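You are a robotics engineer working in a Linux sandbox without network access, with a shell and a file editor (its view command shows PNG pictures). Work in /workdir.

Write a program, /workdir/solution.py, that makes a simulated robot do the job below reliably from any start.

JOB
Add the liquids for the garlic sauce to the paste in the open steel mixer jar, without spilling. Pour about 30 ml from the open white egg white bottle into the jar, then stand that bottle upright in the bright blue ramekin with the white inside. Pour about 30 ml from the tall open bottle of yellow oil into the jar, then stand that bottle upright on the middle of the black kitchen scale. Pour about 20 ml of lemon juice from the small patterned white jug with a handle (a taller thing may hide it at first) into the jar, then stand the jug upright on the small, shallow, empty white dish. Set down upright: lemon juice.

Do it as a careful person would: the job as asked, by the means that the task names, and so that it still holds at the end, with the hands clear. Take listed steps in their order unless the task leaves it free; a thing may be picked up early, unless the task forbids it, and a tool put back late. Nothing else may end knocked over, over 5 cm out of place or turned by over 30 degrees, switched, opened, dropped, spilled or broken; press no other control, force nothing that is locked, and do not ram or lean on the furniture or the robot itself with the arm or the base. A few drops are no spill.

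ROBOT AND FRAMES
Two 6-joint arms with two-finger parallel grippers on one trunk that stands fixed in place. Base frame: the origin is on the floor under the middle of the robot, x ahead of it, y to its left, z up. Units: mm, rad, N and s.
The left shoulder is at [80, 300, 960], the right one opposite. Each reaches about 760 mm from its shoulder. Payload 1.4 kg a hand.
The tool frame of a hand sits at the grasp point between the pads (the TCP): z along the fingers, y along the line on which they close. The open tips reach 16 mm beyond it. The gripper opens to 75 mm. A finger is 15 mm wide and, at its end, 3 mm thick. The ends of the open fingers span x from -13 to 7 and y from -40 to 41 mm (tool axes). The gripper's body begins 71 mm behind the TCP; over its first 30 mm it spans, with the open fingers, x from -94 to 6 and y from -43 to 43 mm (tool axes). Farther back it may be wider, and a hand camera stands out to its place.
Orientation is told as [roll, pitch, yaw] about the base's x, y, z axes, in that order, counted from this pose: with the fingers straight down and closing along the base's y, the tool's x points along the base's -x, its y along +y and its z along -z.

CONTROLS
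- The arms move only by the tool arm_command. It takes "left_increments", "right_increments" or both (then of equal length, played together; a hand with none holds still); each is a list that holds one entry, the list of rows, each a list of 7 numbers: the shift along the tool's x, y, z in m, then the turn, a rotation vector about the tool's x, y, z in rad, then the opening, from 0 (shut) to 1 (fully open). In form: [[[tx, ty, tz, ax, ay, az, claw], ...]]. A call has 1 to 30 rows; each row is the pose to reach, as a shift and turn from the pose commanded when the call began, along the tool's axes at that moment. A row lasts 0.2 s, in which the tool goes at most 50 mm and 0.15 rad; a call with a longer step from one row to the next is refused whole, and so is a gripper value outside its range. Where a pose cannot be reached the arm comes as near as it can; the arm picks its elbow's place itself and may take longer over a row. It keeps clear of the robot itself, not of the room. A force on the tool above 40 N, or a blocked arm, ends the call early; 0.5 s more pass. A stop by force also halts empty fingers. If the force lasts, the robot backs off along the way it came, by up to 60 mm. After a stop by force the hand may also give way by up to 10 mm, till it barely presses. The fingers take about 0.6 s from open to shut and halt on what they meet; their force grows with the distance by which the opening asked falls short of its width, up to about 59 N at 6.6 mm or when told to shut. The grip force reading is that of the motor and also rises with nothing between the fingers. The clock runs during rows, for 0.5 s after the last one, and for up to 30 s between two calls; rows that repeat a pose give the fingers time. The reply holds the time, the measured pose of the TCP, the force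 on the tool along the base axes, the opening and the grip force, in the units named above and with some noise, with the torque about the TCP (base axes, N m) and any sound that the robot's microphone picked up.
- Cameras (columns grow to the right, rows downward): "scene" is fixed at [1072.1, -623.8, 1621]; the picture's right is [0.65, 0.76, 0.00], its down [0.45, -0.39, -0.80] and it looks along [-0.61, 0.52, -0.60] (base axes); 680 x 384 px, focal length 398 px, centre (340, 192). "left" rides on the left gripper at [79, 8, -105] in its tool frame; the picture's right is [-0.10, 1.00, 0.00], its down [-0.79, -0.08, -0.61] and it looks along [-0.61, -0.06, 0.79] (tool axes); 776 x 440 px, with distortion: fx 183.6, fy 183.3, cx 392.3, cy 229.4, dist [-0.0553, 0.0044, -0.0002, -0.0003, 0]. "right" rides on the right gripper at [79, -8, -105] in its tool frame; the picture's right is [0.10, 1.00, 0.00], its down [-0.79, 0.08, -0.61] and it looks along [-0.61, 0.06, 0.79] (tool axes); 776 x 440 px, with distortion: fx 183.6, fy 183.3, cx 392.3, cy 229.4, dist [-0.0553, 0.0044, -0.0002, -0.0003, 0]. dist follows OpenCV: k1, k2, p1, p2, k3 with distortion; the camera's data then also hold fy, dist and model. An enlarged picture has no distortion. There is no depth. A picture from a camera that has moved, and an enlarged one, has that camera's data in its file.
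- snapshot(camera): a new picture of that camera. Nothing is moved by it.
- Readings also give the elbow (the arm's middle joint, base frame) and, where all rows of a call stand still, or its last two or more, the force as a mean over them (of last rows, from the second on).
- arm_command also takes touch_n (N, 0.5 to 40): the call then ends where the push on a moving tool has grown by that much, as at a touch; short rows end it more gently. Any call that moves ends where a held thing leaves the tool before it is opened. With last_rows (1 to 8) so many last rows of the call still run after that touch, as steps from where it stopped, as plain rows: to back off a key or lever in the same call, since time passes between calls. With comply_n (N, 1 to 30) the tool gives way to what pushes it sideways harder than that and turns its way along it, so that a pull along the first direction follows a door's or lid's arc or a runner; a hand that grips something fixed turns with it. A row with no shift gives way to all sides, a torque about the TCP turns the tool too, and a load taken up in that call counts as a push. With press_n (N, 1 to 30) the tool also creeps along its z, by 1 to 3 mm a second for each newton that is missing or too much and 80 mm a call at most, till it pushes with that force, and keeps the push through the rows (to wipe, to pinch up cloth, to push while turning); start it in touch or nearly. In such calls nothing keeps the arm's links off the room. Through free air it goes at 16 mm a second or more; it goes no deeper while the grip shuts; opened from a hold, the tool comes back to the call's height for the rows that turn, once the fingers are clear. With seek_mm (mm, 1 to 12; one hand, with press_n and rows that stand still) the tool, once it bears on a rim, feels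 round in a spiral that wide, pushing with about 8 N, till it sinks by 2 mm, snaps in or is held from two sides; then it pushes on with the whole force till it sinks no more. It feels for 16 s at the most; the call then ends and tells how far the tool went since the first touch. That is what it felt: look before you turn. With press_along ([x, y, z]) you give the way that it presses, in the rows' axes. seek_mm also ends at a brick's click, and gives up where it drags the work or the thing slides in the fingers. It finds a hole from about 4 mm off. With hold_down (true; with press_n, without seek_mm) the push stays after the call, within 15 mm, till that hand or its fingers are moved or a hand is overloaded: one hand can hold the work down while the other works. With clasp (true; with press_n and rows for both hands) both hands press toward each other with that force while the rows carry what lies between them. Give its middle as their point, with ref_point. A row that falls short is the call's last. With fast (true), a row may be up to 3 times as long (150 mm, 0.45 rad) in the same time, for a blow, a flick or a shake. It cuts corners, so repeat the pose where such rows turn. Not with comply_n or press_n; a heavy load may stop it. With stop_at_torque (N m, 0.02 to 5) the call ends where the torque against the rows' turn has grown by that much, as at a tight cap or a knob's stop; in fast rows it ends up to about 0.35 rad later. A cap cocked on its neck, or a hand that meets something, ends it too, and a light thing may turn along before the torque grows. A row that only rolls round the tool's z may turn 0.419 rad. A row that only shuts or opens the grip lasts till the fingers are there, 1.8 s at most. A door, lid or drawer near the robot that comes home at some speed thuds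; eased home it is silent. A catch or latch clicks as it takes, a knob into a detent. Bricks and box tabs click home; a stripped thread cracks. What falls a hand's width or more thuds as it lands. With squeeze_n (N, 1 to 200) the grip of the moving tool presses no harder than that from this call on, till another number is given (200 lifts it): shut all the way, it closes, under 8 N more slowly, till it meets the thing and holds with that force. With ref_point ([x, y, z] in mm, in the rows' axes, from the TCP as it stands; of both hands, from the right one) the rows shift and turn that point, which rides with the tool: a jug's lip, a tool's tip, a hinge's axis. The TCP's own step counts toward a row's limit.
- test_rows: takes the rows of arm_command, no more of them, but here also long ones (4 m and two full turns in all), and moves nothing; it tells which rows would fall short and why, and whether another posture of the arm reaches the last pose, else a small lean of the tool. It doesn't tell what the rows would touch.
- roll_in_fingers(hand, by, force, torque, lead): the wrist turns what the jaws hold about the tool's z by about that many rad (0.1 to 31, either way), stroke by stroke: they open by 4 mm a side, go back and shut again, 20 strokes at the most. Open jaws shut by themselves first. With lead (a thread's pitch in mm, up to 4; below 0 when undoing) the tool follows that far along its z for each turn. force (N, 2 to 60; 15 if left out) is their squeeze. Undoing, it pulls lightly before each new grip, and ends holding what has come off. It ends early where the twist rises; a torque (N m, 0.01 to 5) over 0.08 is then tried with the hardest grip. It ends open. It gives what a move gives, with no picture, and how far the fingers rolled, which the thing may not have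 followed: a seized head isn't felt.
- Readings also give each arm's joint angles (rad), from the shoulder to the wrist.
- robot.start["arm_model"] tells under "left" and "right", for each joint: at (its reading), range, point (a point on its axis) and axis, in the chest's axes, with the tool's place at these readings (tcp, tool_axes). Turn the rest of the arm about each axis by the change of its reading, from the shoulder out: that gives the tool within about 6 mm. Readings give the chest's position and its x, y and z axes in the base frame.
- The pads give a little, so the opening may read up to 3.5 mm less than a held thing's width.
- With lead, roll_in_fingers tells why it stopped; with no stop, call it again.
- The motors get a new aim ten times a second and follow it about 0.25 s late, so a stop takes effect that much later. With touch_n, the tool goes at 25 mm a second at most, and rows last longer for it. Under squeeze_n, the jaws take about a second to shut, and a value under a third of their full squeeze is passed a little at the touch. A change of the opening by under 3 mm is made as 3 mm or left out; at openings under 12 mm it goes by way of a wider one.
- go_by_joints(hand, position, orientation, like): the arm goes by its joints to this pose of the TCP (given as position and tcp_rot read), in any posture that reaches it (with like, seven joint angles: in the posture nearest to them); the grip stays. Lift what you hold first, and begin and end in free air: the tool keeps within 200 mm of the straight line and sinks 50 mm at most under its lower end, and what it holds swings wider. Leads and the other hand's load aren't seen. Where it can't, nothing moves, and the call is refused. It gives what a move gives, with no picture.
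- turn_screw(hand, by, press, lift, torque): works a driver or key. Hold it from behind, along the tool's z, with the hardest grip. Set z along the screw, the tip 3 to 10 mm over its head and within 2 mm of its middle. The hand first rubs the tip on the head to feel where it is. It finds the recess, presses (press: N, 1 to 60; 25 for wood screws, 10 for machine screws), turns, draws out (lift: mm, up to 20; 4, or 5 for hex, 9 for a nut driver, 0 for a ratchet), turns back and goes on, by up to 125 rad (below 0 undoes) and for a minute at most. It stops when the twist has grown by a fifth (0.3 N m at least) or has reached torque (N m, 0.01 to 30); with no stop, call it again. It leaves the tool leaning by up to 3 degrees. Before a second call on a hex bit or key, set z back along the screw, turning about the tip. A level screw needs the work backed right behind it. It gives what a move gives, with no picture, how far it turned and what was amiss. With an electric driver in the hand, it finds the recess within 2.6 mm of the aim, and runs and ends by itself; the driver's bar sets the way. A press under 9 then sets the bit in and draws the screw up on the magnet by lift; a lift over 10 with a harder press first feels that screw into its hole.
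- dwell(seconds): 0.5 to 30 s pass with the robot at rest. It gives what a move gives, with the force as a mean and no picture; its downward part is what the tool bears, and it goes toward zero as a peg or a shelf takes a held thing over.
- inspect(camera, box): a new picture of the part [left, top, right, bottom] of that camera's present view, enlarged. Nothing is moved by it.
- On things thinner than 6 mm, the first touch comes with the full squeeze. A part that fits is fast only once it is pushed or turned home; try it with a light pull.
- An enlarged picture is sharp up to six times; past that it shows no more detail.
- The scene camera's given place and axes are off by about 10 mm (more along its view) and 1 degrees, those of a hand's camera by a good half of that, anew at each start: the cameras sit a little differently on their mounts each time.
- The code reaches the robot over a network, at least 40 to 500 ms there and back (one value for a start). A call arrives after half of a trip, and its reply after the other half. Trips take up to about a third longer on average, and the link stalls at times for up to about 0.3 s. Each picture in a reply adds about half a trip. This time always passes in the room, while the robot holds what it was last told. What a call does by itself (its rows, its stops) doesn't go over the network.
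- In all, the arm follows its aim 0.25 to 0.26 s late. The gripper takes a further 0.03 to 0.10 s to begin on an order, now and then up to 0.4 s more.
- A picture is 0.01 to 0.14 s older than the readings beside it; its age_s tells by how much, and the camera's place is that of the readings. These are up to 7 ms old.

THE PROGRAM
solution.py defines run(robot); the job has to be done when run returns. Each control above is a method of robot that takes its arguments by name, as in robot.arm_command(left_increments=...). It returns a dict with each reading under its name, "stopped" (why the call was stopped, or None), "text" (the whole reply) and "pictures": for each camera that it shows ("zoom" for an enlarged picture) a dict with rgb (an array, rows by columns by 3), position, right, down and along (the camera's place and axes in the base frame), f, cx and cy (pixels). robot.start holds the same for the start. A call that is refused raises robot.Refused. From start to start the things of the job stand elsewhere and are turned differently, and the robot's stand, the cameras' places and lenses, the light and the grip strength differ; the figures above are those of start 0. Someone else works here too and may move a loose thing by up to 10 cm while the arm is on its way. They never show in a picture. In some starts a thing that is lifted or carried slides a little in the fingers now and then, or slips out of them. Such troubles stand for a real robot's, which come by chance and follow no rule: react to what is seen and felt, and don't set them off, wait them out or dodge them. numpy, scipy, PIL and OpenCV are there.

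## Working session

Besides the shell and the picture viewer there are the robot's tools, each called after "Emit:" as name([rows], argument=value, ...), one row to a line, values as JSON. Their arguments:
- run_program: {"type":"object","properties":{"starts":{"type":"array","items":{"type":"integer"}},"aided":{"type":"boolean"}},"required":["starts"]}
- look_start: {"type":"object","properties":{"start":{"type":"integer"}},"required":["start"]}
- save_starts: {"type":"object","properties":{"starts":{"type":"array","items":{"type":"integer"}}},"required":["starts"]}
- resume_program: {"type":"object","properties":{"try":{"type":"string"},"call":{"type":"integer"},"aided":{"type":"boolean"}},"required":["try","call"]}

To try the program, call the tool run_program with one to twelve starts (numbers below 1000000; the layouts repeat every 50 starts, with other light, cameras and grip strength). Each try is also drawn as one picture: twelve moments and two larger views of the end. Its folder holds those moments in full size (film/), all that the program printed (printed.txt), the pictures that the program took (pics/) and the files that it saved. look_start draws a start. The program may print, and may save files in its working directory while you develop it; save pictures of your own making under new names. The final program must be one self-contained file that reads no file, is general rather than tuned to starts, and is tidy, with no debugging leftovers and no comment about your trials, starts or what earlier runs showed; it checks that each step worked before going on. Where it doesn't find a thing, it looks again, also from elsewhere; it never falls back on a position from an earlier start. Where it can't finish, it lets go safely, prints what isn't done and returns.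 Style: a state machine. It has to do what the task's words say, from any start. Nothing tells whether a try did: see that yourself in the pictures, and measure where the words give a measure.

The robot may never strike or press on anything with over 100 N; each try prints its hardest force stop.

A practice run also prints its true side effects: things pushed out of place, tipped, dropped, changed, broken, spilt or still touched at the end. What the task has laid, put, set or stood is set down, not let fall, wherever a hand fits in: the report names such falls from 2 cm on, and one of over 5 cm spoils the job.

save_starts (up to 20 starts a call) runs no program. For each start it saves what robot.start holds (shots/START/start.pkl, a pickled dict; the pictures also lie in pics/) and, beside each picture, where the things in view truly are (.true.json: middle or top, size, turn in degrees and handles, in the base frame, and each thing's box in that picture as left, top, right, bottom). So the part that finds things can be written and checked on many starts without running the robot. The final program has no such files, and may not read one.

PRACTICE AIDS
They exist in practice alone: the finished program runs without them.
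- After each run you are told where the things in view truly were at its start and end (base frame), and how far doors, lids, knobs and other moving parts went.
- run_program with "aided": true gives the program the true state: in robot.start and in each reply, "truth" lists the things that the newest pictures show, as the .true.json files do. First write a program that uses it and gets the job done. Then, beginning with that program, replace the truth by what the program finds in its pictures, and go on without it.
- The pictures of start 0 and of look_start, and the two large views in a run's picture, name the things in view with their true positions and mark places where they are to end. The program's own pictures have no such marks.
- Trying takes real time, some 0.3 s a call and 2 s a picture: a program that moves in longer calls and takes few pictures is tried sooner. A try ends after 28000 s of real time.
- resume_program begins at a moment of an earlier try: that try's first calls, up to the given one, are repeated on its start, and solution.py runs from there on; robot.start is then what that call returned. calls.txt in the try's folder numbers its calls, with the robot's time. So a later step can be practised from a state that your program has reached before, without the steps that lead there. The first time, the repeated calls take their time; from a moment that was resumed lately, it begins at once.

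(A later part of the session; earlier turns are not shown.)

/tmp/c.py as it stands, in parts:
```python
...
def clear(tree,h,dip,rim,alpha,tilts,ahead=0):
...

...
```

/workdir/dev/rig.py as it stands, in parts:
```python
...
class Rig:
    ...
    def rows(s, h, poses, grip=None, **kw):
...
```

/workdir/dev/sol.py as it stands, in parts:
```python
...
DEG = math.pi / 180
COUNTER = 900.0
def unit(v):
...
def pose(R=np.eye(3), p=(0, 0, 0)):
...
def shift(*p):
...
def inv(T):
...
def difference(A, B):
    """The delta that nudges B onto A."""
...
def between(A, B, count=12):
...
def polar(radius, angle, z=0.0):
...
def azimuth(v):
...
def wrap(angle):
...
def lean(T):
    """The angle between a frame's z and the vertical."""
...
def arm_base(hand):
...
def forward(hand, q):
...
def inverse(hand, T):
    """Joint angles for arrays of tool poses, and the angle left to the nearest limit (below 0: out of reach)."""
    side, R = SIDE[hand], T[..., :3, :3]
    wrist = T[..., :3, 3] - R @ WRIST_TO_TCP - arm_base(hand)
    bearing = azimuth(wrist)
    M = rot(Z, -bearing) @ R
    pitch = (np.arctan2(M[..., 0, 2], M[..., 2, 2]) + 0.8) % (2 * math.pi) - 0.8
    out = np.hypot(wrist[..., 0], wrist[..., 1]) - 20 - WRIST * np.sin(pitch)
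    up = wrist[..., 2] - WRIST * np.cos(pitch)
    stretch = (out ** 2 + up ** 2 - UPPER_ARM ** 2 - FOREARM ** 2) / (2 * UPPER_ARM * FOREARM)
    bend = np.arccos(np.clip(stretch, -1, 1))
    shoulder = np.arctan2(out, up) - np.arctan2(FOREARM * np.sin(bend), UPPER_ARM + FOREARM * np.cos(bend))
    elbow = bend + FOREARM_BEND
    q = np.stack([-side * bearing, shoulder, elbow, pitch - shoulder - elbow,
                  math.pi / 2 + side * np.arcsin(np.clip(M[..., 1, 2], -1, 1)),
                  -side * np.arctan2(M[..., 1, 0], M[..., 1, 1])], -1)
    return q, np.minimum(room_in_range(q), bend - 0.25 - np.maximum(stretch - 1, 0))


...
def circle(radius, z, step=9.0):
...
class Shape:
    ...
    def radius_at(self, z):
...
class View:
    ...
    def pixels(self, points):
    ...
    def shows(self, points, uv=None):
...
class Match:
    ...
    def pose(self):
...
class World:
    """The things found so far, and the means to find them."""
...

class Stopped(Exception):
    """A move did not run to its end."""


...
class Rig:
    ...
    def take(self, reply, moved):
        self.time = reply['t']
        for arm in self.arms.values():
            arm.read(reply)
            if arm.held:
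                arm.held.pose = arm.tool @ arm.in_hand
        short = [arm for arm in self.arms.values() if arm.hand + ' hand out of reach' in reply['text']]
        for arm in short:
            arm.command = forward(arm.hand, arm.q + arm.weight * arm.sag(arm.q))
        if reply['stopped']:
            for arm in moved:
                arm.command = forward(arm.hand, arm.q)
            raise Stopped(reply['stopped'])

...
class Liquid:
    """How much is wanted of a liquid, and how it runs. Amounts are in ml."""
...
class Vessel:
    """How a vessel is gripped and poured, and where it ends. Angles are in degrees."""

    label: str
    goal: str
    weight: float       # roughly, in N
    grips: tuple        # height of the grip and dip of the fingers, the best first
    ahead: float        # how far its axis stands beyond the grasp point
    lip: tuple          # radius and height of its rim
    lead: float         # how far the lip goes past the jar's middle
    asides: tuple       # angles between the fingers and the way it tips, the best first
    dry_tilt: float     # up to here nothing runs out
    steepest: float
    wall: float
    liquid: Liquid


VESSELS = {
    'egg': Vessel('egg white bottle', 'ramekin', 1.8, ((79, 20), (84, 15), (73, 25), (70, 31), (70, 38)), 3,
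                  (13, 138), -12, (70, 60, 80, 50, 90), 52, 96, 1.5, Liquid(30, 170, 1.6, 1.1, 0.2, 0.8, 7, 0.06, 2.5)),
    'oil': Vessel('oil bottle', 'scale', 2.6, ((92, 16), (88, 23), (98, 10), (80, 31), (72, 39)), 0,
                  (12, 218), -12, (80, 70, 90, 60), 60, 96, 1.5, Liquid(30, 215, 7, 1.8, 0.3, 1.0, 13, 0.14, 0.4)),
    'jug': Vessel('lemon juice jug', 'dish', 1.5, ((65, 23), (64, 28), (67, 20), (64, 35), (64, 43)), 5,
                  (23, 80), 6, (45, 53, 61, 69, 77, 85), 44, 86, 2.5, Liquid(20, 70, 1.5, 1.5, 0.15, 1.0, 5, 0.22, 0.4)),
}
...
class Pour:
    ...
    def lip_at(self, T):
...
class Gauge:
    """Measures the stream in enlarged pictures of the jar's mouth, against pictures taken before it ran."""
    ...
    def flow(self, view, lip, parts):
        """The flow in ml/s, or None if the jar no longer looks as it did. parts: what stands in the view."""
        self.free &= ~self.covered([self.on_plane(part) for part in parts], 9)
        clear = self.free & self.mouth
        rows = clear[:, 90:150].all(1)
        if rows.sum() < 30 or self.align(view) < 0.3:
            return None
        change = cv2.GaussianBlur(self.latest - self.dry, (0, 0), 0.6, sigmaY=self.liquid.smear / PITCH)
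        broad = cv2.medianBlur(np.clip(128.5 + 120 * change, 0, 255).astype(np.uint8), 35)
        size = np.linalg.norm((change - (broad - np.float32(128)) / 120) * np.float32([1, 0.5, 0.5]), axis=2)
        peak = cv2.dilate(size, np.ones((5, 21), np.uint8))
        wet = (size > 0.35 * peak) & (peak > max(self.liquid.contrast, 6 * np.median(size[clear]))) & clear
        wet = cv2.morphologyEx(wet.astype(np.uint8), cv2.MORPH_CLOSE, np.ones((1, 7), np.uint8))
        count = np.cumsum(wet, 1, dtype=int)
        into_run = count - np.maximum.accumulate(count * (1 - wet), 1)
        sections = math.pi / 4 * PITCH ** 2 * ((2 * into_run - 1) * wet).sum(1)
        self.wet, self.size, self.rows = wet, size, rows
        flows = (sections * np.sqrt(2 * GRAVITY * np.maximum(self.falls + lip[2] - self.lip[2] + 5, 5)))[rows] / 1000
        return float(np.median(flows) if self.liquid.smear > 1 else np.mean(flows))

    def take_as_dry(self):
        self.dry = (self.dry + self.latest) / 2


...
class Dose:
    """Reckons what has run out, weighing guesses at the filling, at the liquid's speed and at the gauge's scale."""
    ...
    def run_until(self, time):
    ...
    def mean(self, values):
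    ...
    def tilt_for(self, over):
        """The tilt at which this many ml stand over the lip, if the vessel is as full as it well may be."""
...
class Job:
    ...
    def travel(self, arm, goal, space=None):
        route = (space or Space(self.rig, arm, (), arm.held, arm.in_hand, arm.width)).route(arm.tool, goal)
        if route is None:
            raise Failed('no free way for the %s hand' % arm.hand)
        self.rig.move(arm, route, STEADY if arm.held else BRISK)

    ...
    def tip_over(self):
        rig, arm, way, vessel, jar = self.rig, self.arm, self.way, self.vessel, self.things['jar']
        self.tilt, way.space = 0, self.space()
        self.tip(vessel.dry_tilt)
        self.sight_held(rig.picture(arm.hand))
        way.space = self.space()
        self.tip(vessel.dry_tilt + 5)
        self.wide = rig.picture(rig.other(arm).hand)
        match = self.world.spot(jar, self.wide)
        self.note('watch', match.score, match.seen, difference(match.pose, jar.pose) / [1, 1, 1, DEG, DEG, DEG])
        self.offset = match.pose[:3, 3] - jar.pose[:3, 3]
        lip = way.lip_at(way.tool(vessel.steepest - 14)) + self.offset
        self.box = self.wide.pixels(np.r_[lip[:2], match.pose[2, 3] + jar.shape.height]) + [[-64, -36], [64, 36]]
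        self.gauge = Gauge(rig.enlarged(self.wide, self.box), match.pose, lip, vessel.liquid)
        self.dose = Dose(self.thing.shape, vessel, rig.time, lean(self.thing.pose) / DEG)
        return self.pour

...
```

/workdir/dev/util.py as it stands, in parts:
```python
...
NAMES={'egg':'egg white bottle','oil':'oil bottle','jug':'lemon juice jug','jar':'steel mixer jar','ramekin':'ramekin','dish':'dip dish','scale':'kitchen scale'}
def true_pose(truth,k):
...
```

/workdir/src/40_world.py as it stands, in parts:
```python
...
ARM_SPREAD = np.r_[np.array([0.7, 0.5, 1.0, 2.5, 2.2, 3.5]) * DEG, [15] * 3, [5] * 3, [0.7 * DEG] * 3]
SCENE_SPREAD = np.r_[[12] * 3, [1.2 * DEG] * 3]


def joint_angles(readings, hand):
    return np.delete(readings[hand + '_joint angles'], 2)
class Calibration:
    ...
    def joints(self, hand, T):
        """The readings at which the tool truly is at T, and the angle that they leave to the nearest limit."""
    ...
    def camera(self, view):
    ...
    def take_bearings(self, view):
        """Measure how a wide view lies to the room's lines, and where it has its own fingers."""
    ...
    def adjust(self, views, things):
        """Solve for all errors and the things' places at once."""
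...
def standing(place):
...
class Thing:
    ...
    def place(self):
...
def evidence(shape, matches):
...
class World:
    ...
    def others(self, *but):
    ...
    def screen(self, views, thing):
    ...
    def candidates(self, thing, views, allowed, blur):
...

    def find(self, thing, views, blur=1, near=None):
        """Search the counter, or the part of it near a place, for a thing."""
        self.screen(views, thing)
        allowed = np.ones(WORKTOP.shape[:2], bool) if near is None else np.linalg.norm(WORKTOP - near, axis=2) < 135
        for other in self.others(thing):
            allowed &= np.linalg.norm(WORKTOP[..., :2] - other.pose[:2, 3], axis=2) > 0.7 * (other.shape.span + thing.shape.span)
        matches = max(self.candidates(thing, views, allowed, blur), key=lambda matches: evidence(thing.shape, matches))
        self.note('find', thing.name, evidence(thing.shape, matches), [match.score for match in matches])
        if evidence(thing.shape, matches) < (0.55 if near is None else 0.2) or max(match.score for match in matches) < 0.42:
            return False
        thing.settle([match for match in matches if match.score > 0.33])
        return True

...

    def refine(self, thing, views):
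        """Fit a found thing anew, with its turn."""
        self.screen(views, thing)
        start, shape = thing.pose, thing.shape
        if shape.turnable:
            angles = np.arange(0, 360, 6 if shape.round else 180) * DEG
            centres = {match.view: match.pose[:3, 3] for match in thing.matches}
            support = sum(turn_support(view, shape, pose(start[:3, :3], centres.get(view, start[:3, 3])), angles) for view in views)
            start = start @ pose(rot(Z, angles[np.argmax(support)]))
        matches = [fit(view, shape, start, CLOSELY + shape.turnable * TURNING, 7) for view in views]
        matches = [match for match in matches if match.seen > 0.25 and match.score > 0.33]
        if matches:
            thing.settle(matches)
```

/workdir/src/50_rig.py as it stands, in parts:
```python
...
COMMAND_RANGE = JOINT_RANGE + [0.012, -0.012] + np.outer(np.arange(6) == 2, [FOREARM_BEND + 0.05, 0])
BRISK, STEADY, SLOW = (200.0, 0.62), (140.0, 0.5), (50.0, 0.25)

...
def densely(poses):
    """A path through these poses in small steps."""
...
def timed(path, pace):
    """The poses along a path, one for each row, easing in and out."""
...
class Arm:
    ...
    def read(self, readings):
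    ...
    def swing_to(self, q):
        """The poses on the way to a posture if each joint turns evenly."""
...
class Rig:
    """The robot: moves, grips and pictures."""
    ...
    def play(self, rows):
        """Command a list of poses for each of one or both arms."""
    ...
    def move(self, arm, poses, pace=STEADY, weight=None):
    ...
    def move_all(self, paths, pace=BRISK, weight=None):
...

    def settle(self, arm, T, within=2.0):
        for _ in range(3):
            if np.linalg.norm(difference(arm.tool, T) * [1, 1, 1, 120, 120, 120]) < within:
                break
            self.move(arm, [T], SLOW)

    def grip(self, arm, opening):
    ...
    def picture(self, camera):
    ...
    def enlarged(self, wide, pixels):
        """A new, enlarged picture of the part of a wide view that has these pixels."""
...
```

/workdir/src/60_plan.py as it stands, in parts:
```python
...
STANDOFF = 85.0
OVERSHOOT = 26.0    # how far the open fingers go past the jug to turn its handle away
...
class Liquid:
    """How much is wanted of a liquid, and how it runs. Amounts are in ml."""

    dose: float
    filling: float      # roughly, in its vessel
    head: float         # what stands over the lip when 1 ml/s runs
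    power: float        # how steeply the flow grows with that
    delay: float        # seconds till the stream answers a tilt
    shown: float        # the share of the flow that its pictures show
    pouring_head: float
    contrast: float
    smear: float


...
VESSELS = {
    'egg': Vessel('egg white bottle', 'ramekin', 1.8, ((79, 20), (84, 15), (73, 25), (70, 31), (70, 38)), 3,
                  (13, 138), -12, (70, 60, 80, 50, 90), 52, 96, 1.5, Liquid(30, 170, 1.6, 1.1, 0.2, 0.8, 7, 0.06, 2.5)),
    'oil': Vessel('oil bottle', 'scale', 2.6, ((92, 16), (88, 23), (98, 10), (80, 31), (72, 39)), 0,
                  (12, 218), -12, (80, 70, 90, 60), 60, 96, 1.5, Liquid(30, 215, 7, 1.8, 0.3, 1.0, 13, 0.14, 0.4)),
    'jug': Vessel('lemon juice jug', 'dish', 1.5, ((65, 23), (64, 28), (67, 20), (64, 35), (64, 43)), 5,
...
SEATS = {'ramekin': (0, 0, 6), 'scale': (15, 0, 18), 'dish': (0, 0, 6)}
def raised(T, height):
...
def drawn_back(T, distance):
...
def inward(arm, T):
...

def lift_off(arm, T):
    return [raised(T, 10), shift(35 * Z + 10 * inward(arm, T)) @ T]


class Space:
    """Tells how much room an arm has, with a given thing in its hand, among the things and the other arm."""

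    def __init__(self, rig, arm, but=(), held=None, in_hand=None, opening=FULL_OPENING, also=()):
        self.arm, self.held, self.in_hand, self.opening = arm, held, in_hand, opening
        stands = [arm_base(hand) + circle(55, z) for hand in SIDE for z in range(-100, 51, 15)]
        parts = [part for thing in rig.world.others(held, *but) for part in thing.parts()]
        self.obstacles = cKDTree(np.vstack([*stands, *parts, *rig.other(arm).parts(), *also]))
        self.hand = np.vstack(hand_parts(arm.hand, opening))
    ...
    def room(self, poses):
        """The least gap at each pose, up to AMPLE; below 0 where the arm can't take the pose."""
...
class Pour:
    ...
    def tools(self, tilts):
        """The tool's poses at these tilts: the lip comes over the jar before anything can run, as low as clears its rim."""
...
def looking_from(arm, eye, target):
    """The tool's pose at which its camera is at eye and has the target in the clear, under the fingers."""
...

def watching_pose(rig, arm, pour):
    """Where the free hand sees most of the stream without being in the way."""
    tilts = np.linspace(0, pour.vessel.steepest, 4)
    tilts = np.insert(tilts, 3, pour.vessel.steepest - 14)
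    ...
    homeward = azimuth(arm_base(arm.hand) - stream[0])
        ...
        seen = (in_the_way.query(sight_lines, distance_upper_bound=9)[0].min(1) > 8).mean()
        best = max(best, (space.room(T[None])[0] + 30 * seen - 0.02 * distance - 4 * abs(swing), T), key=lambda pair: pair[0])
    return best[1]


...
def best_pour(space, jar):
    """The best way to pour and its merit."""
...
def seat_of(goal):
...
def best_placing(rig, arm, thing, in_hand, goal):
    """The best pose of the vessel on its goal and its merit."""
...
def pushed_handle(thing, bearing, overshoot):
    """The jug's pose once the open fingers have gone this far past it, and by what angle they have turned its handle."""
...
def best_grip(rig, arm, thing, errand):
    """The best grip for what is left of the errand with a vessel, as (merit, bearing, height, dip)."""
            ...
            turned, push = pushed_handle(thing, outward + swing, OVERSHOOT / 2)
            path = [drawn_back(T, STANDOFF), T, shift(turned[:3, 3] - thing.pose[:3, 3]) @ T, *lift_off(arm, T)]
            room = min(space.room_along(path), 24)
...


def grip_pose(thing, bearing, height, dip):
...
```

```bash
cd /workdir && cp -r src src_ctx5 && python3 - <<'E'
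import re
p='src/40_world.py'; s=open(p).read()
old=s[s.index("    def find(self, thing"):s.index("    def refine(self, thing")]
new='''    def find(self, thing, views, blur=1, near=None, least=0.55):
        """Search the counter, or the part of it near a place, for a thing."""
        self.screen(views, thing)
        allowed = np.ones(WORKTOP.shape[:2], bool) if near is None else np.linalg.norm(WORKTOP - near, axis=2) < 135
        for other in self.others(thing):
            if other.pose[2, 3] < COUNTER + 25:
                allowed &= np.linalg.norm(WORKTOP[..., :2] - other.pose[:2, 3], axis=2) > 0.7 * (other.shape.span + thing.shape.span)
        matches = max(self.candidates(thing, views, allowed, blur), key=lambda matches: evidence(thing.shape, matches))
        self.note('find', thing.name, evidence(thing.shape, matches), [match.score for match in matches])
        if evidence(thing.shape, matches) < least or max(match.score for match in matches) < SURE:
            return False
        thing.settle([match for match in matches if match.score > LIKELY])
        return True

    def note(self, *words):  # dev
        pass  # dev

    def spot(self, thing, view, spread=NEARBY, reach=10):
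        """Fit a thing in one view, close to where it is thought to be."""
        self.screen([view], thing)
        return fit(view, thing.shape, thing.pose, spread + thing.shape.turnable * TURNING, reach)

    def stays(self, thing, views):
        """Whether a thing is where it was, as far as these views tell. If they show it nearby, it is put there."""
        matches = [match for match in (self.spot(thing, view) for view in views) if match.seen > 0.25]
        self.note('stays', thing.name, evidence(thing.shape, matches), [match.score for match in matches], [match.seen for match in matches])
        if not matches or evidence(thing.shape, matches) > 0.17 * sum(match.seen for match in matches):
            return True
        before = thing.pose[:3, 3]
        if not self.find(thing, views, near=before, least=max(0.2, evidence(thing.shape, matches) - 0.05)):
            return max(match.score for match in matches) > LIKELY
        self.refine(thing, views)
        return np.linalg.norm(thing.pose[:2, 3] - before[:2]) < 10

'''
s=s.replace(old,new)
s=s.replace("match.seen > 0.25 and match.score > 0.33]","match.seen > 0.25 and match.score > LIKELY]")
s=s.replace("SCENE_SPREAD = np.r_[[12] * 3, [1.2 * DEG] * 3]\n","SCENE_SPREAD = np.r_[[12] * 3, [1.2 * DEG] * 3]\n# Scores of a fit that may be, and that surely is, the thing.\nLIKELY, SURE = 0.33, 0.42\n")
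open(p,'w').write(s)

p='src/50_rig.py'; s=open(p).read()
s=s.replace("BRISK, STEADY, SLOW = (200.0, 0.62), (140.0, 0.5), (50.0, 0.25)","BRISK, STEADY, SLOW, CREEP = (200.0, 0.62), (140.0, 0.5), (50.0, 0.25), (50.0, 0.1)")
s=s.replace('''    def settle(self, arm, T''','''    def nudge(self, arm, start, goal, pace):
        """Move on by the step between two poses, leaving the allowances for load and friction as they are."""
        q = inverse(arm.hand, arm.command)[0] + arm.joints(goal)[0] - arm.joints(start)[0]
        self.play({arm: timed(np.array([arm.command, forward(arm.hand, np.clip(q, *COMMAND_RANGE.T))]), pace)})

    def settle(self, arm, T''')
open(p,'w').write(s)

p='src/60_plan.py'; s=open(p).read()
old=s[s.index("def lift_off("):s.index("class Space:")]
new='''def lift_off(arm, T, thing):
    """The poses that lift a thing clear of what it stands on or in."""
    if thing.pose[2, 3] > COUNTER + 4:
        return [raised(T, 50)]
    return [raised(T, 10), shift(35 * Z + 10 * inward(arm, T)) @ T]


'''
s=s.replace(old,new).replace("*lift_off(arm, T)]","*lift_off(arm, T, thing)]")
s=s.replace("def watching_pose(rig, arm, pour):\n    \"\"\"Where the free hand sees most of the stream without being in the way.\"\"\"",
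 "def watching_pose(rig, arm, pour, tried):\n    \"\"\"Where the free hand sees most of the stream without being in the way, and away from the poses tried.\"\"\"")
s=s.replace("        best = max(best, (space.room(T[None])[0] + 30 * seen - 0.02 * distance - 4 * abs(swing), T), key=lambda pair: pair[0])\n",
 "        cost = 0.02 * distance + 4 * abs(swing) + sum(12 for other in tried if np.linalg.norm(other[:3, 3] - T[:3, 3]) < 90)\n        best = max(best, (space.room(T[None])[0] + 30 * seen - cost, T), key=lambda pair: pair[0])\n")
open(p,'w').write(s)
E
cat > src/80_job.py <<'E'
# ---------------------------------------------------------------- the job

# The postures from which either hand looks over the counter; it rests in the first lookout.
RISEN = (-0.04, -0.14, 1.51, 1.39, 1.56, -0.04)
LOOKOUTS = [(-0.28, -0.04, 1.12, 1.43, 1.28, -0.40), (0.28, -0.59, 2.05, 0.37, 1.59, -1.48), (0.61, 0.33, 0.58, 1.45, 2.13, 0.49)]
SEARCH_ORDER = ('jar', 'oil', 'egg', 'ramekin', 'scale', 'dish', 'jug')
PATIENCE = 14       # mishaps before the job is given up


class Failed(Exception):
    """A step did not work."""


def surroundings(middle, radius):
    return middle + np.vstack([circle(radius, z, radius) for z in (0, 150)])


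def upright(T):
    return pose(rot(Z, azimuth(T[:3, 0])), T[:3, 3])


class Job:
    """A state machine: each state is a method that returns the next one. A state that fails leads to recover."""

    def __init__(self, robot):
        self.rig = Rig(robot)
        self.world, self.things = self.rig.world, self.rig.world.things
        self.first_view = self.rig.view(robot.start['pictures']['scene'], 'scene')
        self.errands = {name: ['pour', 'place'] for name in VESSELS}
        self.poured = dict.fromkeys(VESSELS, 0.0)
        self.mishaps, self.tilt, self.watched_from = 0, 0.0, []
        self.arm = self.rig.arms['left']
        self.thing = self.vessel = self.goal = None
        self.grip = self.origin = self.stand = None
        self.way = self.watch = self.dose = None
        self.note = self.world.note  # dev

    def run(self):
        state = self.survey
        while state:
            self.enter(state)  # dev
            try:
                state = state()
            except Exception as trouble:    # whatever it is, a vessel must not stay tipped
                self.trace()  # dev
                print('%s: %s' % (state.__name__.replace('_', ' '), trouble))
                self.mishaps += 1
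                state = self.recover if self.mishaps < PATIENCE + 5 else None
        undone = ['%s the %s' % (step, VESSELS[name].label) for name, errand in self.errands.items() for step in errand]
        print('Not done: ' + ', '.join(undone) if undone else 'All three liquids are poured and their vessels stand in place.')

    def enter(self, state):  # dev
        pass  # dev

    def trace(self):  # dev
        pass  # dev

    def record(self, *what):  # dev
        pass  # dev

    @property
    def errand(self):
        return self.errands[self.thing.name]

    # ------------------------------------------------------------ looking

    def scene_view(self, middle, radius=170):
        self.first_view.pose = self.world.calibration.camera(self.first_view)
        return self.rig.enlarged(self.first_view, self.first_view.pixels(surroundings(middle, radius)))

    def scene_views(self):
        return [self.scene_view(np.array([560, y, COUNTER])) for y in (230, 0, -230)]

    def hand_views(self, arm, y):
        """A wide picture from a hand, and an enlarged one of the counter about this y."""
        wide = self.rig.picture(arm.hand)
        self.world.calibration.take_bearings(wide)
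        worktop = WORKTOP[12:-12:6, ::6].reshape(-1, 3)
        ahead = worktop[(np.abs(worktop[:, 1] - y) < 190) & wide.shows(worktop)]
        if not len(ahead):
            return [wide]
        middle = np.clip(np.median(wide.pixels(ahead), 0), [190, 108], wide.size - [191, 109])
        return [wide, self.rig.enlarged(wide, middle + [[-190, -108], [190, 108]])]

    def views_of(self, thing):
        return [self.scene_view(thing.pose[:3, 3])] + [self.rig.picture(hand) for hand in SIDE]

    def look_over(self):
        """Bring the places of the things that are still to be used up to date."""
        views = self.scene_views() + [self.rig.picture(hand) for hand in SIDE]
        finished = [self.things[name] for done, errand in self.errands.items() if not errand for name in (done, VESSELS[done].goal)]
        for thing in self.world.others(self.arm.held, *finished):
            self.world.stays(thing, views)

    def sight(self, thing, view=None, spread=NEARBY):
        """Take a standing thing's place from the working hand's camera. Fails if it has gone."""
        match = self.world.spot(thing, view or self.rig.picture(self.arm.hand), spread)
        self.note('sight', thing.name, match.score, match.seen, difference(match.pose, thing.pose) / [1, 1, 1, DEG, DEG, DEG])
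        if match.score > SURE and match.seen > 0.25:
            thing.pose = upright(match.pose)
            return match
        before = thing.pose
        if not self.world.stays(thing, self.views_of(thing)):
            if thing.pose is before:
                thing.pose = None
            raise Failed('the %s is not where it was' % thing.name)
        return None

    def sight_held(self, view=None):
        """Take the held vessel's pose in the fingers from that hand's camera, even if it has slid down."""
        arm, thing = self.arm, self.thing
        view = view or self.rig.picture(arm.hand)
        self.world.screen([view], thing)
        downhill = unit(-Z + arm.tool[2, 1] * arm.tool[:3, 1])
        starts = [shift(slide * downhill) @ thing.pose for slide in (0, 13, 26, 39)]
        matches = [fit(view, thing.shape, start, IN_FINGERS + thing.shape.turnable * TURNING, 14) for start in starts]
        match = max(matches, key=lambda match: match.score - 0.002 * np.linalg.norm(match.pose[:3, 3] - thing.pose[:3, 3]))
        self.note('held', [m.score for m in matches], match.seen, difference(match.pose, thing.pose) / [1, 1, 1, DEG, DEG, DEG], arm.weight, arm.width)
        if match.score > LIKELY:
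            thing.pose, arm.in_hand = match.pose, inv(arm.tool) @ match.pose

    def hold_is_safe(self):
        tool = inv(self.arm.in_hand)
        return tool[2, 3] < self.vessel.highest_grip and np.hypot(*tool[:2, 3]) < 19

    def check_hold(self, view=None):
        self.sight_held(view)
        if not self.hold_is_safe():
            raise Failed('the %s has slid in the fingers' % self.vessel.label)

    # ------------------------------------------------------------ moving

    def space(self, arm, *but):
        return Space(self.rig, arm, but, arm.held, arm.in_hand, arm.width)

    def travel(self, arm, goal, toward=None):
        """Go round what stands in the way; near the end, look now and then whether the thing ahead is still there."""
        route = self.space(arm).route(arm.tool, goal)
        if route is None:
            raise Failed('no free way for the %s hand' % arm.hand)
        path = densely([arm.tool, *route])
        left = np.cumsum(np.linalg.norm(np.diff(path[::-1, :3, 3], axis=0), axis=1))[::-1]
        stops = [np.count_nonzero(left > rest) for rest in (180, 80) if toward and left[0] > rest + 40]
        for k, leg in enumerate(np.split(path[1:], stops)):
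            if k:
                self.sight(toward)
            self.rig.move(arm, list(leg), STEADY if arm.held else BRISK)

    def rest(self, arm):
        if np.abs(arm.q - LOOKOUTS[0]).max() > 0.1:
            self.travel(arm, self.world.calibration.tool(arm.hand, LOOKOUTS[0]))

    def tip(self, tilt):
        count = 2 + int(abs(tilt - self.tilt) / 12)
        poses, self.tilt = self.way.tools(np.linspace(self.tilt, tilt, count)[1:]), max(tilt, self.tilt)
        self.rig.move(self.arm, poses)
        self.tilt = tilt

    def tip_by(self, step, pace):
        poses, self.tilt = self.way.tools([self.tilt, self.tilt + step]), self.tilt + step
        self.rig.nudge(self.arm, *poses, pace)

    def lower(self, rim):
        """Stand the held vessel down, past a rim of this height, and take its weight off the arm."""
        rig, arm = self.rig, self.arm
        T = self.stand @ inv(arm.in_hand)
        rig.settle(arm, raised(T, rim + 6))
        rig.move(arm, [raised(T, 6)], SLOW)
        if arm.tool[2, 3] < T[2, 3] + 16:
            rig.settle(arm, raised(T, 6))
            self.note('over', difference(arm.tool, T) / [1, 1, 1, DEG, DEG, DEG])
            rig.move(arm, [T], SLOW)
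            arm.bias = np.zeros(6)
            rig.move(arm, [raised(T, -4)], SLOW, 0.0)
        self.note('down', difference(arm.tool, T) / [1, 1, 1, DEG, DEG, DEG], arm.bias / DEG)
        if arm.tool[2, 3] > T[2, 3] + 11:
            arm.bias = np.zeros(6)
            rig.move(arm, [raised(arm.tool, 20)], SLOW, self.vessel.weight)
            raise Failed('the %s did not come down' % self.vessel.label)

    def let_go(self):
        """Open the fingers and draw them away from the vessel."""
        arm = self.arm
        arm.held, arm.weight, arm.bias = None, 0.0, np.zeros(6)
        self.rig.grip(arm, FULL_OPENING)
        space, T = self.space(arm, self.thing), arm.tool
        ways = [drawn_back(T, 70), raised(drawn_back(T, 60), 25), raised(drawn_back(T, 45), 45)]
        self.rig.move(arm, [max(ways, key=lambda way: min(space.room(between(T, way)[4:]).min(), 10))], STEADY)

    # ------------------------------------------------------------ states: finding

    def survey(self):
        """Look over the counter from both hands, calibrate, and find the things."""
        arms, calibration = self.rig.arms.values(), self.world.calibration
        self.rig.move_all({arm: [raised(arm.tool, max(0, 990 - arm.tool[2, 3])), forward(arm.hand, RISEN)] for arm in arms})
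        calibration.take_bearings(self.first_view)
        views = [self.first_view]
        for k, posture in enumerate(LOOKOUTS):
            self.rig.move_all({arm: arm.swing_to(posture) for arm in arms})
            views += [view for arm in arms for view in self.hand_views(arm, 130 * SIDE[arm.hand])]
            views += self.scene_views() if k == 0 else []
        self.rig.move_all({arm: arm.swing_to(LOOKOUTS[0]) for arm in arms})
        calibration.adjust(views, [])
        for name in SEARCH_ORDER:
            if self.world.find(self.things[name], views, blur=2 if len(self.world.others()) < 3 else 1):
                calibration.adjust(views, self.world.others())
        for thing in self.world.others():
            self.world.refine(thing, views)
        calibration.adjust(views, self.world.others())
        return self.choose if len(self.world.others()) == len(self.things) else self.search

    def search(self):
        """Look from elsewhere for the things whose place is not known."""
        views = self.scene_views()
        for swing, y, arm in itertools.product((0, -0.7, 0.7), (100, 330), self.rig.arms.values()):
            missing = [self.things[name] for name in SEARCH_ORDER if self.things[name].pose is None]
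            target = np.array([540, y * SIDE[arm.hand], COUNTER])
            T = looking_from(arm, target + polar(230, azimuth(arm_base(arm.hand) - target) + swing, 320), target)
            if missing and not arm.held and self.space(arm).room(T[None])[0] > 20:
                self.travel(arm, T)
                views = views[:3] + views[3:][-6:] + self.hand_views(arm, target[1])
                self.rest(arm)
                for thing in missing:
                    if self.world.find(thing, views, least=0.45):
                        self.world.refine(thing, views)
        if self.lacking():
            self.mishaps += PATIENCE // 3
            raise Failed('not found: ' + ', '.join(self.lacking()))
        return self.choose

    def lacking(self):
        """The things that the next errand needs and whose place is not known."""
        needed = next(([name, VESSELS[name].goal, 'jar'] for name, errand in self.errands.items() if errand), [])
        return [name for name in needed if self.things[name].pose is None]

    def choose(self):
        """Go on with the vessel in hand, or take up the next errand."""
        name = next((name for name, errand in self.errands.items() if errand), None)
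        if name is None or self.mishaps > PATIENCE:
            return self.put_back if self.arm.held else self.withdraw
        self.thing, self.vessel, self.goal = self.things[name], VESSELS[name], self.things[VESSELS[name].goal]
        if self.lacking():
            return self.search
        if self.arm.held:
            return self.carry_to_jar if 'pour' in self.errand else self.carry_to_goal
        return self.approach

    # ------------------------------------------------------------ states: picking up

    def approach(self):
        rig, thing = self.rig, self.thing
        for arm in rig.arms.values():
            self.rest(arm)
        self.look_over()
        side = thing.pose[1, 3] + self.goal.pose[1, 3]
        best = -np.inf, None, None
        for arm in sorted(rig.arms.values(), key=lambda arm: -side * SIDE[arm.hand]):
            if best[0] < -25:
                merit, *grip = best_grip(rig, arm, thing, self.errand)
                best = max(best, (merit, arm, grip), key=lambda option: option[0])
        if best[1] is None:
            raise Failed('no way to grip the %s' % self.vessel.label)
        _, self.arm, self.grip = best
        self.note('grip', best[0], self.arm.hand, self.grip[0] / DEG, *self.grip[1:])
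        self.travel(self.arm, drawn_back(grip_pose(thing, *self.grip), STANDOFF), thing)
        return self.reach_in

    def reach_in(self):
        """Bring the open fingers round the vessel. They turn the jug's handle out of their way as they go."""
        rig, arm, thing, bearing = self.rig, self.arm, self.thing, self.grip[0]
        self.sight(thing)
        rig.settle(arm, drawn_back(grip_pose(thing, *self.grip), 58), 3)
        self.sight(thing)
        T, space = grip_pose(thing, *self.grip), self.space(arm, thing)
        overshoot = next((far for far in np.arange(OVERSHOOT, 5, -6) if space.room((shift(polar(far, bearing)) @ T)[None])[0] > 5), 0)
        turned, push = pushed_handle(thing, bearing, overshoot)
        rig.move(arm, [T, shift(polar(overshoot, bearing)) @ T, T] if push else [T], SLOW)
        thing.pose = turned
        self.sight(thing)
        rig.settle(arm, grip_pose(thing, *self.grip))
        return self.close

    def close(self):
        rig, arm, thing = self.rig, self.arm, self.thing
        rig.grip(arm, 0)
        self.note('closed', arm.width)
        if abs(arm.width - 2 * thing.shape.radius_at(self.grip[1])) > 4.5:
            raise Failed('the fingers did not close on the body of the %s' % self.vessel.label)
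        self.origin, way_up = thing.pose, lift_off(arm, arm.tool, thing)
        arm.held, arm.in_hand = thing, inv(arm.tool) @ thing.pose
        arm.in_hand[1, 3] = 0
        rig.move(arm, way_up, SLOW, self.vessel.weight)
        self.check_hold()
        return self.choose

    # ------------------------------------------------------------ states: pouring

    def carry_to_jar(self):
        rig, arm, watcher, jar = self.rig, self.arm, self.rig.other(self.arm), self.things['jar']
        self.rest(watcher)
        self.look_over()
        merit, self.way = best_pour(self.space(arm), jar)
        if merit < -45:
            self.mishaps += 1
            print('The %s has to be gripped anew to be poured.' % self.vessel.label)
            return self.put_back
        self.note('pour', merit, self.way.bearing / DEG, self.way.nearer, self.way.gap, 'aside', wrap(self.way.spin - azimuth(inv(arm.in_hand)[:3, 2])) / DEG)
        self.travel(arm, self.way.tool(0), jar)
        self.travel(watcher, watching_pose(rig, watcher, self.way, self.watched_from))
        view = rig.picture(arm.hand)
        self.check_hold(view)
        self.sight(jar, view)
        return self.tip_over

    def tip_over(self):
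        """Bring the lip over the jar, short of the tilt at which anything runs, and get the watching camera ready."""
        rig, arm, way, vessel, jar = self.rig, self.arm, self.way, self.vessel, self.things['jar']
        way.space = self.space(arm)
        self.tip(vessel.dry_tilt)
        self.check_hold()
        way.space = self.space(arm)
        self.tip(vessel.dry_tilt + 5)
        self.watched_from.append(rig.other(arm).tool)
        self.watch = Watch(rig, arm, way, jar)
        self.watched_from.pop()
        self.dose = Dose(self.thing.shape, vessel, rig.time, lean(self.thing.pose) / DEG)
        self.record('ready')  # dev
        return self.pour

    def pour(self):
        """Tip a little further, measure the stream, and stop in time for what is still to run."""
        rig, dose, liquid = self.rig, self.dose, self.vessel.liquid
        wanted, before = liquid.dose - self.poured[self.thing.name], dose.history[-1][1]
        step = dose.tilt_for(min(liquid.pouring_head, wanted - dose.mean(dose.poured) + 0.8 * liquid.head)) - before
        self.tip_by(np.clip(step, 0, 3), CREEP)
        dose.history += [(rig.began + 0.25, before), (rig.time - 0.2, lean(self.thing.pose) / DEG)]
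        flow, age = self.watch.flow()
        trip = min(0.4 * rig.pause, 0.6)
        dose.run_until(rig.time + trip - age)
        dose.see(flow)
        self.record('shot', flow)  # dev
        coming = dose.mean(dose.flow) * (1.5 * trip + 0.5 + liquid.delay + 0.5 * (rig.pause + 0.7))
        if dose.mean(dose.poured) + coming > wanted or self.tilt > self.vessel.steepest:
            return self.tip_back
        return self.pour

    def tip_back(self):
        """Cut the stream off, let the last drops fall into the jar, and come upright."""
        rig, dose, name = self.rig, self.dose, self.thing.name
        if dose:
            self.dose = None
            self.tip_by(-10, BRISK)
            dose.history += [(rig.began + 0.25, dose.history[-1][1]), (rig.time - 0.2, lean(self.thing.pose) / DEG)]
            dose.run_until(rig.time + 1)
            self.poured[name] += dose.mean(dose.poured)
            self.record('back')  # dev
            rig.grip(self.arm, 0)
        self.tip(0)
        self.note('poured', self.poured[name])
        if self.poured[name] > 0.85 * self.vessel.liquid.dose:
            self.errand.remove('pour')
            return self.choose
        raise Failed('only about %.0f ml have run from the %s' % (self.poured[name], self.vessel.label))

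    # ------------------------------------------------------------ states: setting down

    def carry_to_goal(self):
        rig, arm, goal = self.rig, self.arm, self.goal
        self.rest(rig.other(arm))
        self.look_over()
        self.check_hold()
        merit, self.stand = best_placing(rig, arm, self.thing, arm.in_hand, goal)
        self.note('placing', merit)
        self.travel(arm, raised(self.stand, goal.shape.height + 14) @ inv(arm.in_hand), goal)
        return self.set_down

    def set_down(self):
        view = self.rig.picture(self.arm.hand)
        self.sight_held(view)
        self.sight(self.goal, view)
        self.stand = pose(self.stand[:3, :3], seat_of(self.goal))
        self.lower(self.goal.shape.height - SEATS[self.goal.name][2])
        return self.release

    def release(self):
        """Let go, and see that the vessel stands upright on its goal."""
        thing, goal = self.thing, self.goal
        thing.pose = self.stand
        self.let_go()
        view = self.rig.picture(self.arm.hand)
        match = self.sight(thing, view, IN_FINGERS)
        self.sight(goal, view)
        off = thing.pose[:3, 3] - seat_of(goal)
        self.note('seated', off, lean(match.pose) / DEG if match else None)
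        if np.hypot(*off[:2]) > 16 or off[2] > 12 or match and lean(match.pose) > 9 * DEG:
            raise Failed('the %s does not stand well on the %s' % (self.vessel.label, goal.name))
        self.errand.remove('place')
        return self.choose

    def put_back(self):
        """Stand the held vessel where it was taken from."""
        arm = self.arm
        self.stand = pose(upright(self.thing.pose)[:3, :3], self.origin[:3, 3])
        if np.linalg.norm(self.thing.pose[:2, 3] - self.origin[:2, 3]) > 40:
            self.stand = pose(self.origin[:3, :3], self.origin[:3, 3])
            self.travel(arm, lift_off(arm, self.stand @ inv(arm.in_hand), self.origin)[-1])
        self.lower(0)
        self.thing.pose = self.stand
        self.let_go()
        return self.choose

    # ------------------------------------------------------------ states: mishaps and the end

    def recover(self):
        """Get the vessel upright, or the empty hand clear, before anything is tried again."""
        arm, thing = self.arm, self.thing
        if not self.world.others():
            return self.survey if self.mishaps < 3 else None
        if arm.held and arm.width < thing.shape.radius:
            thing.pose, self.tilt, self.dose = standing(thing.place), 0.0, None
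            self.let_go()
        elif arm.held:
            if self.tilt:
                return self.tip_back
            self.sight_held()
            return self.choose if self.hold_is_safe() else self.put_back
        elif thing and (thing.pose is None or np.linalg.norm(arm.tool[:2, 3] - thing.pose[:2, 3]) < 50):
            self.let_go()
        self.look_over()
        return self.choose

    def withdraw(self):
        for arm in self.rig.arms.values():
            self.rest(arm)


def run(robot):
    Job(robot).run()
E
```

```text
(no output)
```

```bash
cd /workdir && python3 - <<'E'
p='src/40_world.py'; s=open(p).read()
s=s.replace("least=max(0.2, evidence(thing.shape, matches) - 0.05)","least=max(0.22, evidence(thing.shape, matches) + 0.1)")
open(p,'w').write(s)

p='src/60_plan.py'; s=open(p).read()
s=s.replace('''def lift_off(arm, T, thing):
    """The poses that lift a thing clear of what it stands on or in."""
    if thing.pose[2, 3] > COUNTER + 4:''','''def lift_off(arm, T, stand):
    """The poses that lift a thing clear of what it stands on or in."""
    if stand[2, 3] > COUNTER + 12 or any(np.linalg.norm(stand[:2, 3] - xy) < 30 for xy in rims):''') if False else s
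s=s.replace('''def lift_off(arm, T, thing):
    """The poses that lift a thing clear of what it stands on or in."""
    if thing.pose[2, 3] > COUNTER + 4:
        return''','''def lift_off(arm, T, goal):
    """The poses that lift a thing off the counter, or out of its goal."""
    if np.linalg.norm(T[:2, 3] - goal.pose[:2, 3]) < 45:
        return''')
s=s.replace("*lift_off(arm, T, thing)]","*lift_off(arm, T, things[vessel.goal])]")
s=s.replace("    ahead: float        # how far its axis","    highest_grip: float\n    ahead: float        # how far its axis")
s=s.replace("(70, 31), (70, 38)), 3,","(70, 31), (70, 38)), 95, 3,").replace("(80, 31), (72, 39)), 0,","(80, 31), (72, 39)), 130, 0,").replace("(64, 35), (64, 43)), 5,","(64, 35), (64, 43)), 76, 5,")
s=s.replace("Liquid(30, 170, 1.6, 1.1, 0.2, 0.8, 7, 0.06, 2.5)","Liquid(30, 170, 2.2, 1.1, 0.2, 0.8, 8, 0.045, 1.5)").replace("Liquid(20, 70, 1.5, 1.5, 0.15, 1.0, 5, 0.22, 0.4)","Liquid(20, 70, 3.0, 1.5, 0.15, 1.0, 6, 0.22, 0.4)")
open(p,'w').write(s)

p='src/70_pour.py'; s=open(p).read()
s=s.replace('''        self.wet, self.size, self.rows = wet, size, rows
''','''        self.wet, self.size, self.rows = wet, size, rows  # dev
''')
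s=s.replace('''        return float(np.median(flows) if self.liquid.smear > 1 else np.mean(flows))

    def take_as_dry(self):
        self.dry = (self.dry + self.latest) / 2
''','''        return float(np.mean(flows))


class Watch:
    """The free hand's camera, trained on the jar's mouth. seen_at: where that camera has the jar."""

    def __init__(self, rig, way, wide, seen_at):
        self.rig, self.way, self.wide = rig, way, wide
        self.offset = seen_at[:3, 3] - way.jar.pose[:3, 3]
        self.box = wide.pixels(seen_at[:3, 3] + circle(92, way.jar.shape.height))
        lip = way.lip_at(way.tool(way.vessel.steepest - 14)) + self.offset
        self.gauge = Gauge(rig.enlarged(wide, self.box), seen_at, lip, way.vessel.liquid)

    def flow(self):
        """The flow in a new picture, and that picture's age."""
        arm, view = self.way.space.arm, self.rig.enlarged(self.wide, self.box)
        parts = [part + self.offset for part in arm.parts()[:5] + arm.held.parts()]
        self.last = view, parts  # dev
        flow = self.gauge.flow(view, self.way.lip_at(arm.tool) + self.offset, parts)
        if flow is None:
            raise Failed("the jar's mouth is out of sight")
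        return flow, view.age
''')
open(p,'w').write(s)

p='src/50_rig.py'; s=open(p).read()
s=s.replace('''class Stopped(Exception):
    """A move did not run to its end."""''','''class Failed(Exception):
    """A step did not work."""''').replace("raise Stopped(","raise Failed(")
open(p,'w').write(s)

p='src/80_job.py'; s=open(p).read()
s=s.replace('''class Failed(Exception):
    """A step did not work."""


''','')
s=s.replace("lift_off(arm, arm.tool, thing)","lift_off(arm, arm.tool, self.goal)").replace("self.stand @ inv(arm.in_hand), self.origin)[-1]","self.stand @ inv(arm.in_hand), self.goal)[-1]")
s=s.replace('''        self.watched_from.append(rig.other(arm).tool)
        self.watch = Watch(rig, arm, way, jar)
        self.watched_from.pop()
''','''        wide = rig.picture(rig.other(arm).hand)
        match = self.world.spot(jar, wide)
        self.note('watch', match.score, match.seen, difference(match.pose, jar.pose) / [1, 1, 1, DEG, DEG, DEG])
        if match.score < SURE:
            self.sight(jar)
        self.watch = Watch(rig, way, wide, match.pose if match.score > LIKELY else jar.pose)
''')
s=s.replace('''        self.travel(watcher, watching_pose(rig, watcher, self.way, self.watched_from))
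''','''        self.watched_from.append(watching_pose(rig, watcher, self.way, self.watched_from))
        self.travel(watcher, self.watched_from[-1])
''')
s=s.replace('''            self.errand.remove('pour')
''','''            self.errand.remove('pour')
            self.watched_from.clear()
''')
s=s.replace('''            thing.pose, self.tilt, self.dose = standing(thing.place), 0.0, None
''','''            over_goal = self.goal.pose is not None and np.linalg.norm(thing.place[:2] - self.goal.place[:2]) < 40
            thing.pose = raised(standing(thing.place), over_goal * SEATS[self.goal.name][2])
            self.tilt, self.dose = 0.0, None
''')
open(p,'w').write(s)
E
cat > dev/build.py <<'E'
import glob,sys,re
src=''.join(open(f).read() for f in sorted(glob.glob('/workdir/src/*.py'))).rstrip()+'\n'
open('/workdir/dev/sol.py','w').write(src)
lines=[l for l in src.split('\n') if not l.endswith('# dev') and 'self.note(' not in l]
clean='\n'.join(lines)
clean=re.sub(r'\n{3,}(    )',r'\n\n\1',clean); clean=re.sub(r'\n{4,}','\n\n\n',clean)
open('/workdir/dev/final.py','w').write(clean)
if len(sys.argv)>1: open('/workdir/solution.py','w').write(clean)
E
cat > dev/harness.py <<'E'
"""Development wrapper: logs every call, prints notes, compares with the truth."""
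import sys, os, time, pickle, traceback
import sol
from sol import *
from util import true_pose, NAMES
np.set_printoptions(precision=1, suppress=True, linewidth=200)
START=int(os.getcwd().split('start')[-1]) if 'start' in os.getcwd() else 0
def fmt(w):
    if isinstance(w,(float,np.floating)): return f'{w:.2f}'
    if isinstance(w,list): return '['+' '.join(map(fmt,w))+']'
    return str(w)
class Logged:
    def __init__(s,robot):
        s.robot=robot; s.start=robot.start; s.log=[]; s.truth={}; s.Refused=robot.Refused; s.n=0; s.keep('start',{},robot.start)
    def keep(s,name,kw,r):
        for t in r.get('truth') or []: s.truth[t['name']]=t
        s.log.append(dict(name=name,kw=kw,r={k:(v if k!='pictures' else {c:{a:b for a,b in p.items() if a!='rgb'} for c,p in v.items()}) for k,v in r.items() if k!='text'}))
    def __getattr__(s,name):
        def call(**kw):
            r=getattr(s.robot,name)(**kw); s.n+=1; s.keep(name,kw,r)
            if r.get('stopped'): print(s.n,'   STOPPED',r['stopped'])
            for k in r:
                if 'out of reach' in k or 'short' in k: print(s.n,'   REACH',k[:40],str(r[k])[:90])
            return r
        return call
def note_to(L):
    def note(*w): print(f'{L.n:3d}',' '.join(map(fmt,w)),flush=True)
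    return note
def compare(job,L):
    known=[t for t in job.world.others() if NAMES.get(t.name) in L.truth]
    if not known: return
    E=np.array([difference(t.pose,true_pose(L.truth,t.name)) for t in known]); m=np.median(E[:,:2],0)
    print('   vs truth: shift',m,' '.join(f'{t.name}{e[:2]-m}'+(f'{e[5]/DEG:.0f}d' if t.shape.turnable else '') for t,e in zip(known,E)),'missing',[t.name for t in job.things.values() if t.pose is None])
class Traced(Job):
    last=None; troubles=()
    def __init__(self,L):
        super().__init__(L); self.L=L; self.extra=[]; self.troubles=[]; self.weighings=0
    def enter(self,state):
        if state.__name__!=self.last: self.note('STATE',state.__name__,self.rig.time)
        if self.last=='survey': compare(self,self.L)
        self.last=state.__name__
    def trace(self):
        e=sys.exc_info()[1]; self.troubles.append(f'{self.L.n} {self.last}: {str(e)[:70]}')
        if not isinstance(e,Failed): traceback.print_exc(file=sys.stdout)
    def record(self,kind,flow=None):
        rig,w,d=self.rig,self.watch,self.dose; tilt=lean(self.thing.pose)/DEG
        e=dict(kind=kind,name=self.thing.name,n=self.L.n,cycle=self.weighings,t=rig.time,began=rig.began,pause=rig.pause,tilt=tilt,hand=self.arm.hand)
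        if kind=='ready':
            v=w.gauge.view; e.update(kind='gauge',pose=v.pose,focal=v.focal,centre=v.centre,lip=w.gauge.lip,jar=shift(w.offset)@self.things['jar'].pose)
        if kind=='shot':
            v,parts=w.last
            e.update(age=v.age,vessel=self.thing.pose.copy(),lip=self.way.lip_at(self.arm.tool)+w.offset,pose=v.pose,focal=v.focal,centre=v.centre,weight=self.arm.weight,q=self.arm.q,parts=[p.astype(np.float32) for p in parts],flow=flow)
            self.note('   t',rig.time,'cmd',self.tilt,'tilt',tilt,'flow',flow,'model',d.mean(d.flow),'poured',d.mean(d.poured),'fill',d.mean(d.filling),'rows',w.gauge.rows.sum())
        self.extra.append(e)
def main(robot,cls=Traced):
    out=sys.stdout; sys.stdout=open('notes.txt','w',1); L=Logged(robot); t0=time.time(); World.note=staticmethod(note_to(L))
    job=cls(L)
    try: job.run()
    except BaseException as e: traceback.print_exc(file=sys.stdout); print('ERROR',repr(e)[:200],file=out)
    pickle.dump(dict(log=L.log,errors=job.world.calibration.errors,extra=job.extra),open('log.pkl','wb'))
    import resource; print('sim',job.rig.time,'real',round(time.time()-t0),'MB',resource.getrusage(0).ru_maxrss//1024,'poured',{k:round(v) for k,v in job.poured.items()},'left',[k for k,v in job.errands.items() if v],job.troubles,file=out); sys.stdout=out
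E
cat solution.py; python3 dev/build.py && python3 -m pyflakes dev/final.py; python3 -c "import sys; sys.path.insert(0,'dev'); import final, harness"; wc -l dev/final.py
```

```text
import sys; sys.path.insert(0,'/workdir/dev')
from expt import *
class Dev(Expt):
    which={51:'egg',57:'oil',13:'jug',3:'jug'}[START]; cycles=2
def run(robot): main(robot,Dev)
1847 dev/final.py
python3.13: No module named pyflakes
```

```bash
cd /workdir && cat > solution.py <<'E'
import sys; sys.path.insert(0,'/workdir/dev')
from harness import *
def run(robot): main(robot)
E
```

```text
(no output)
```

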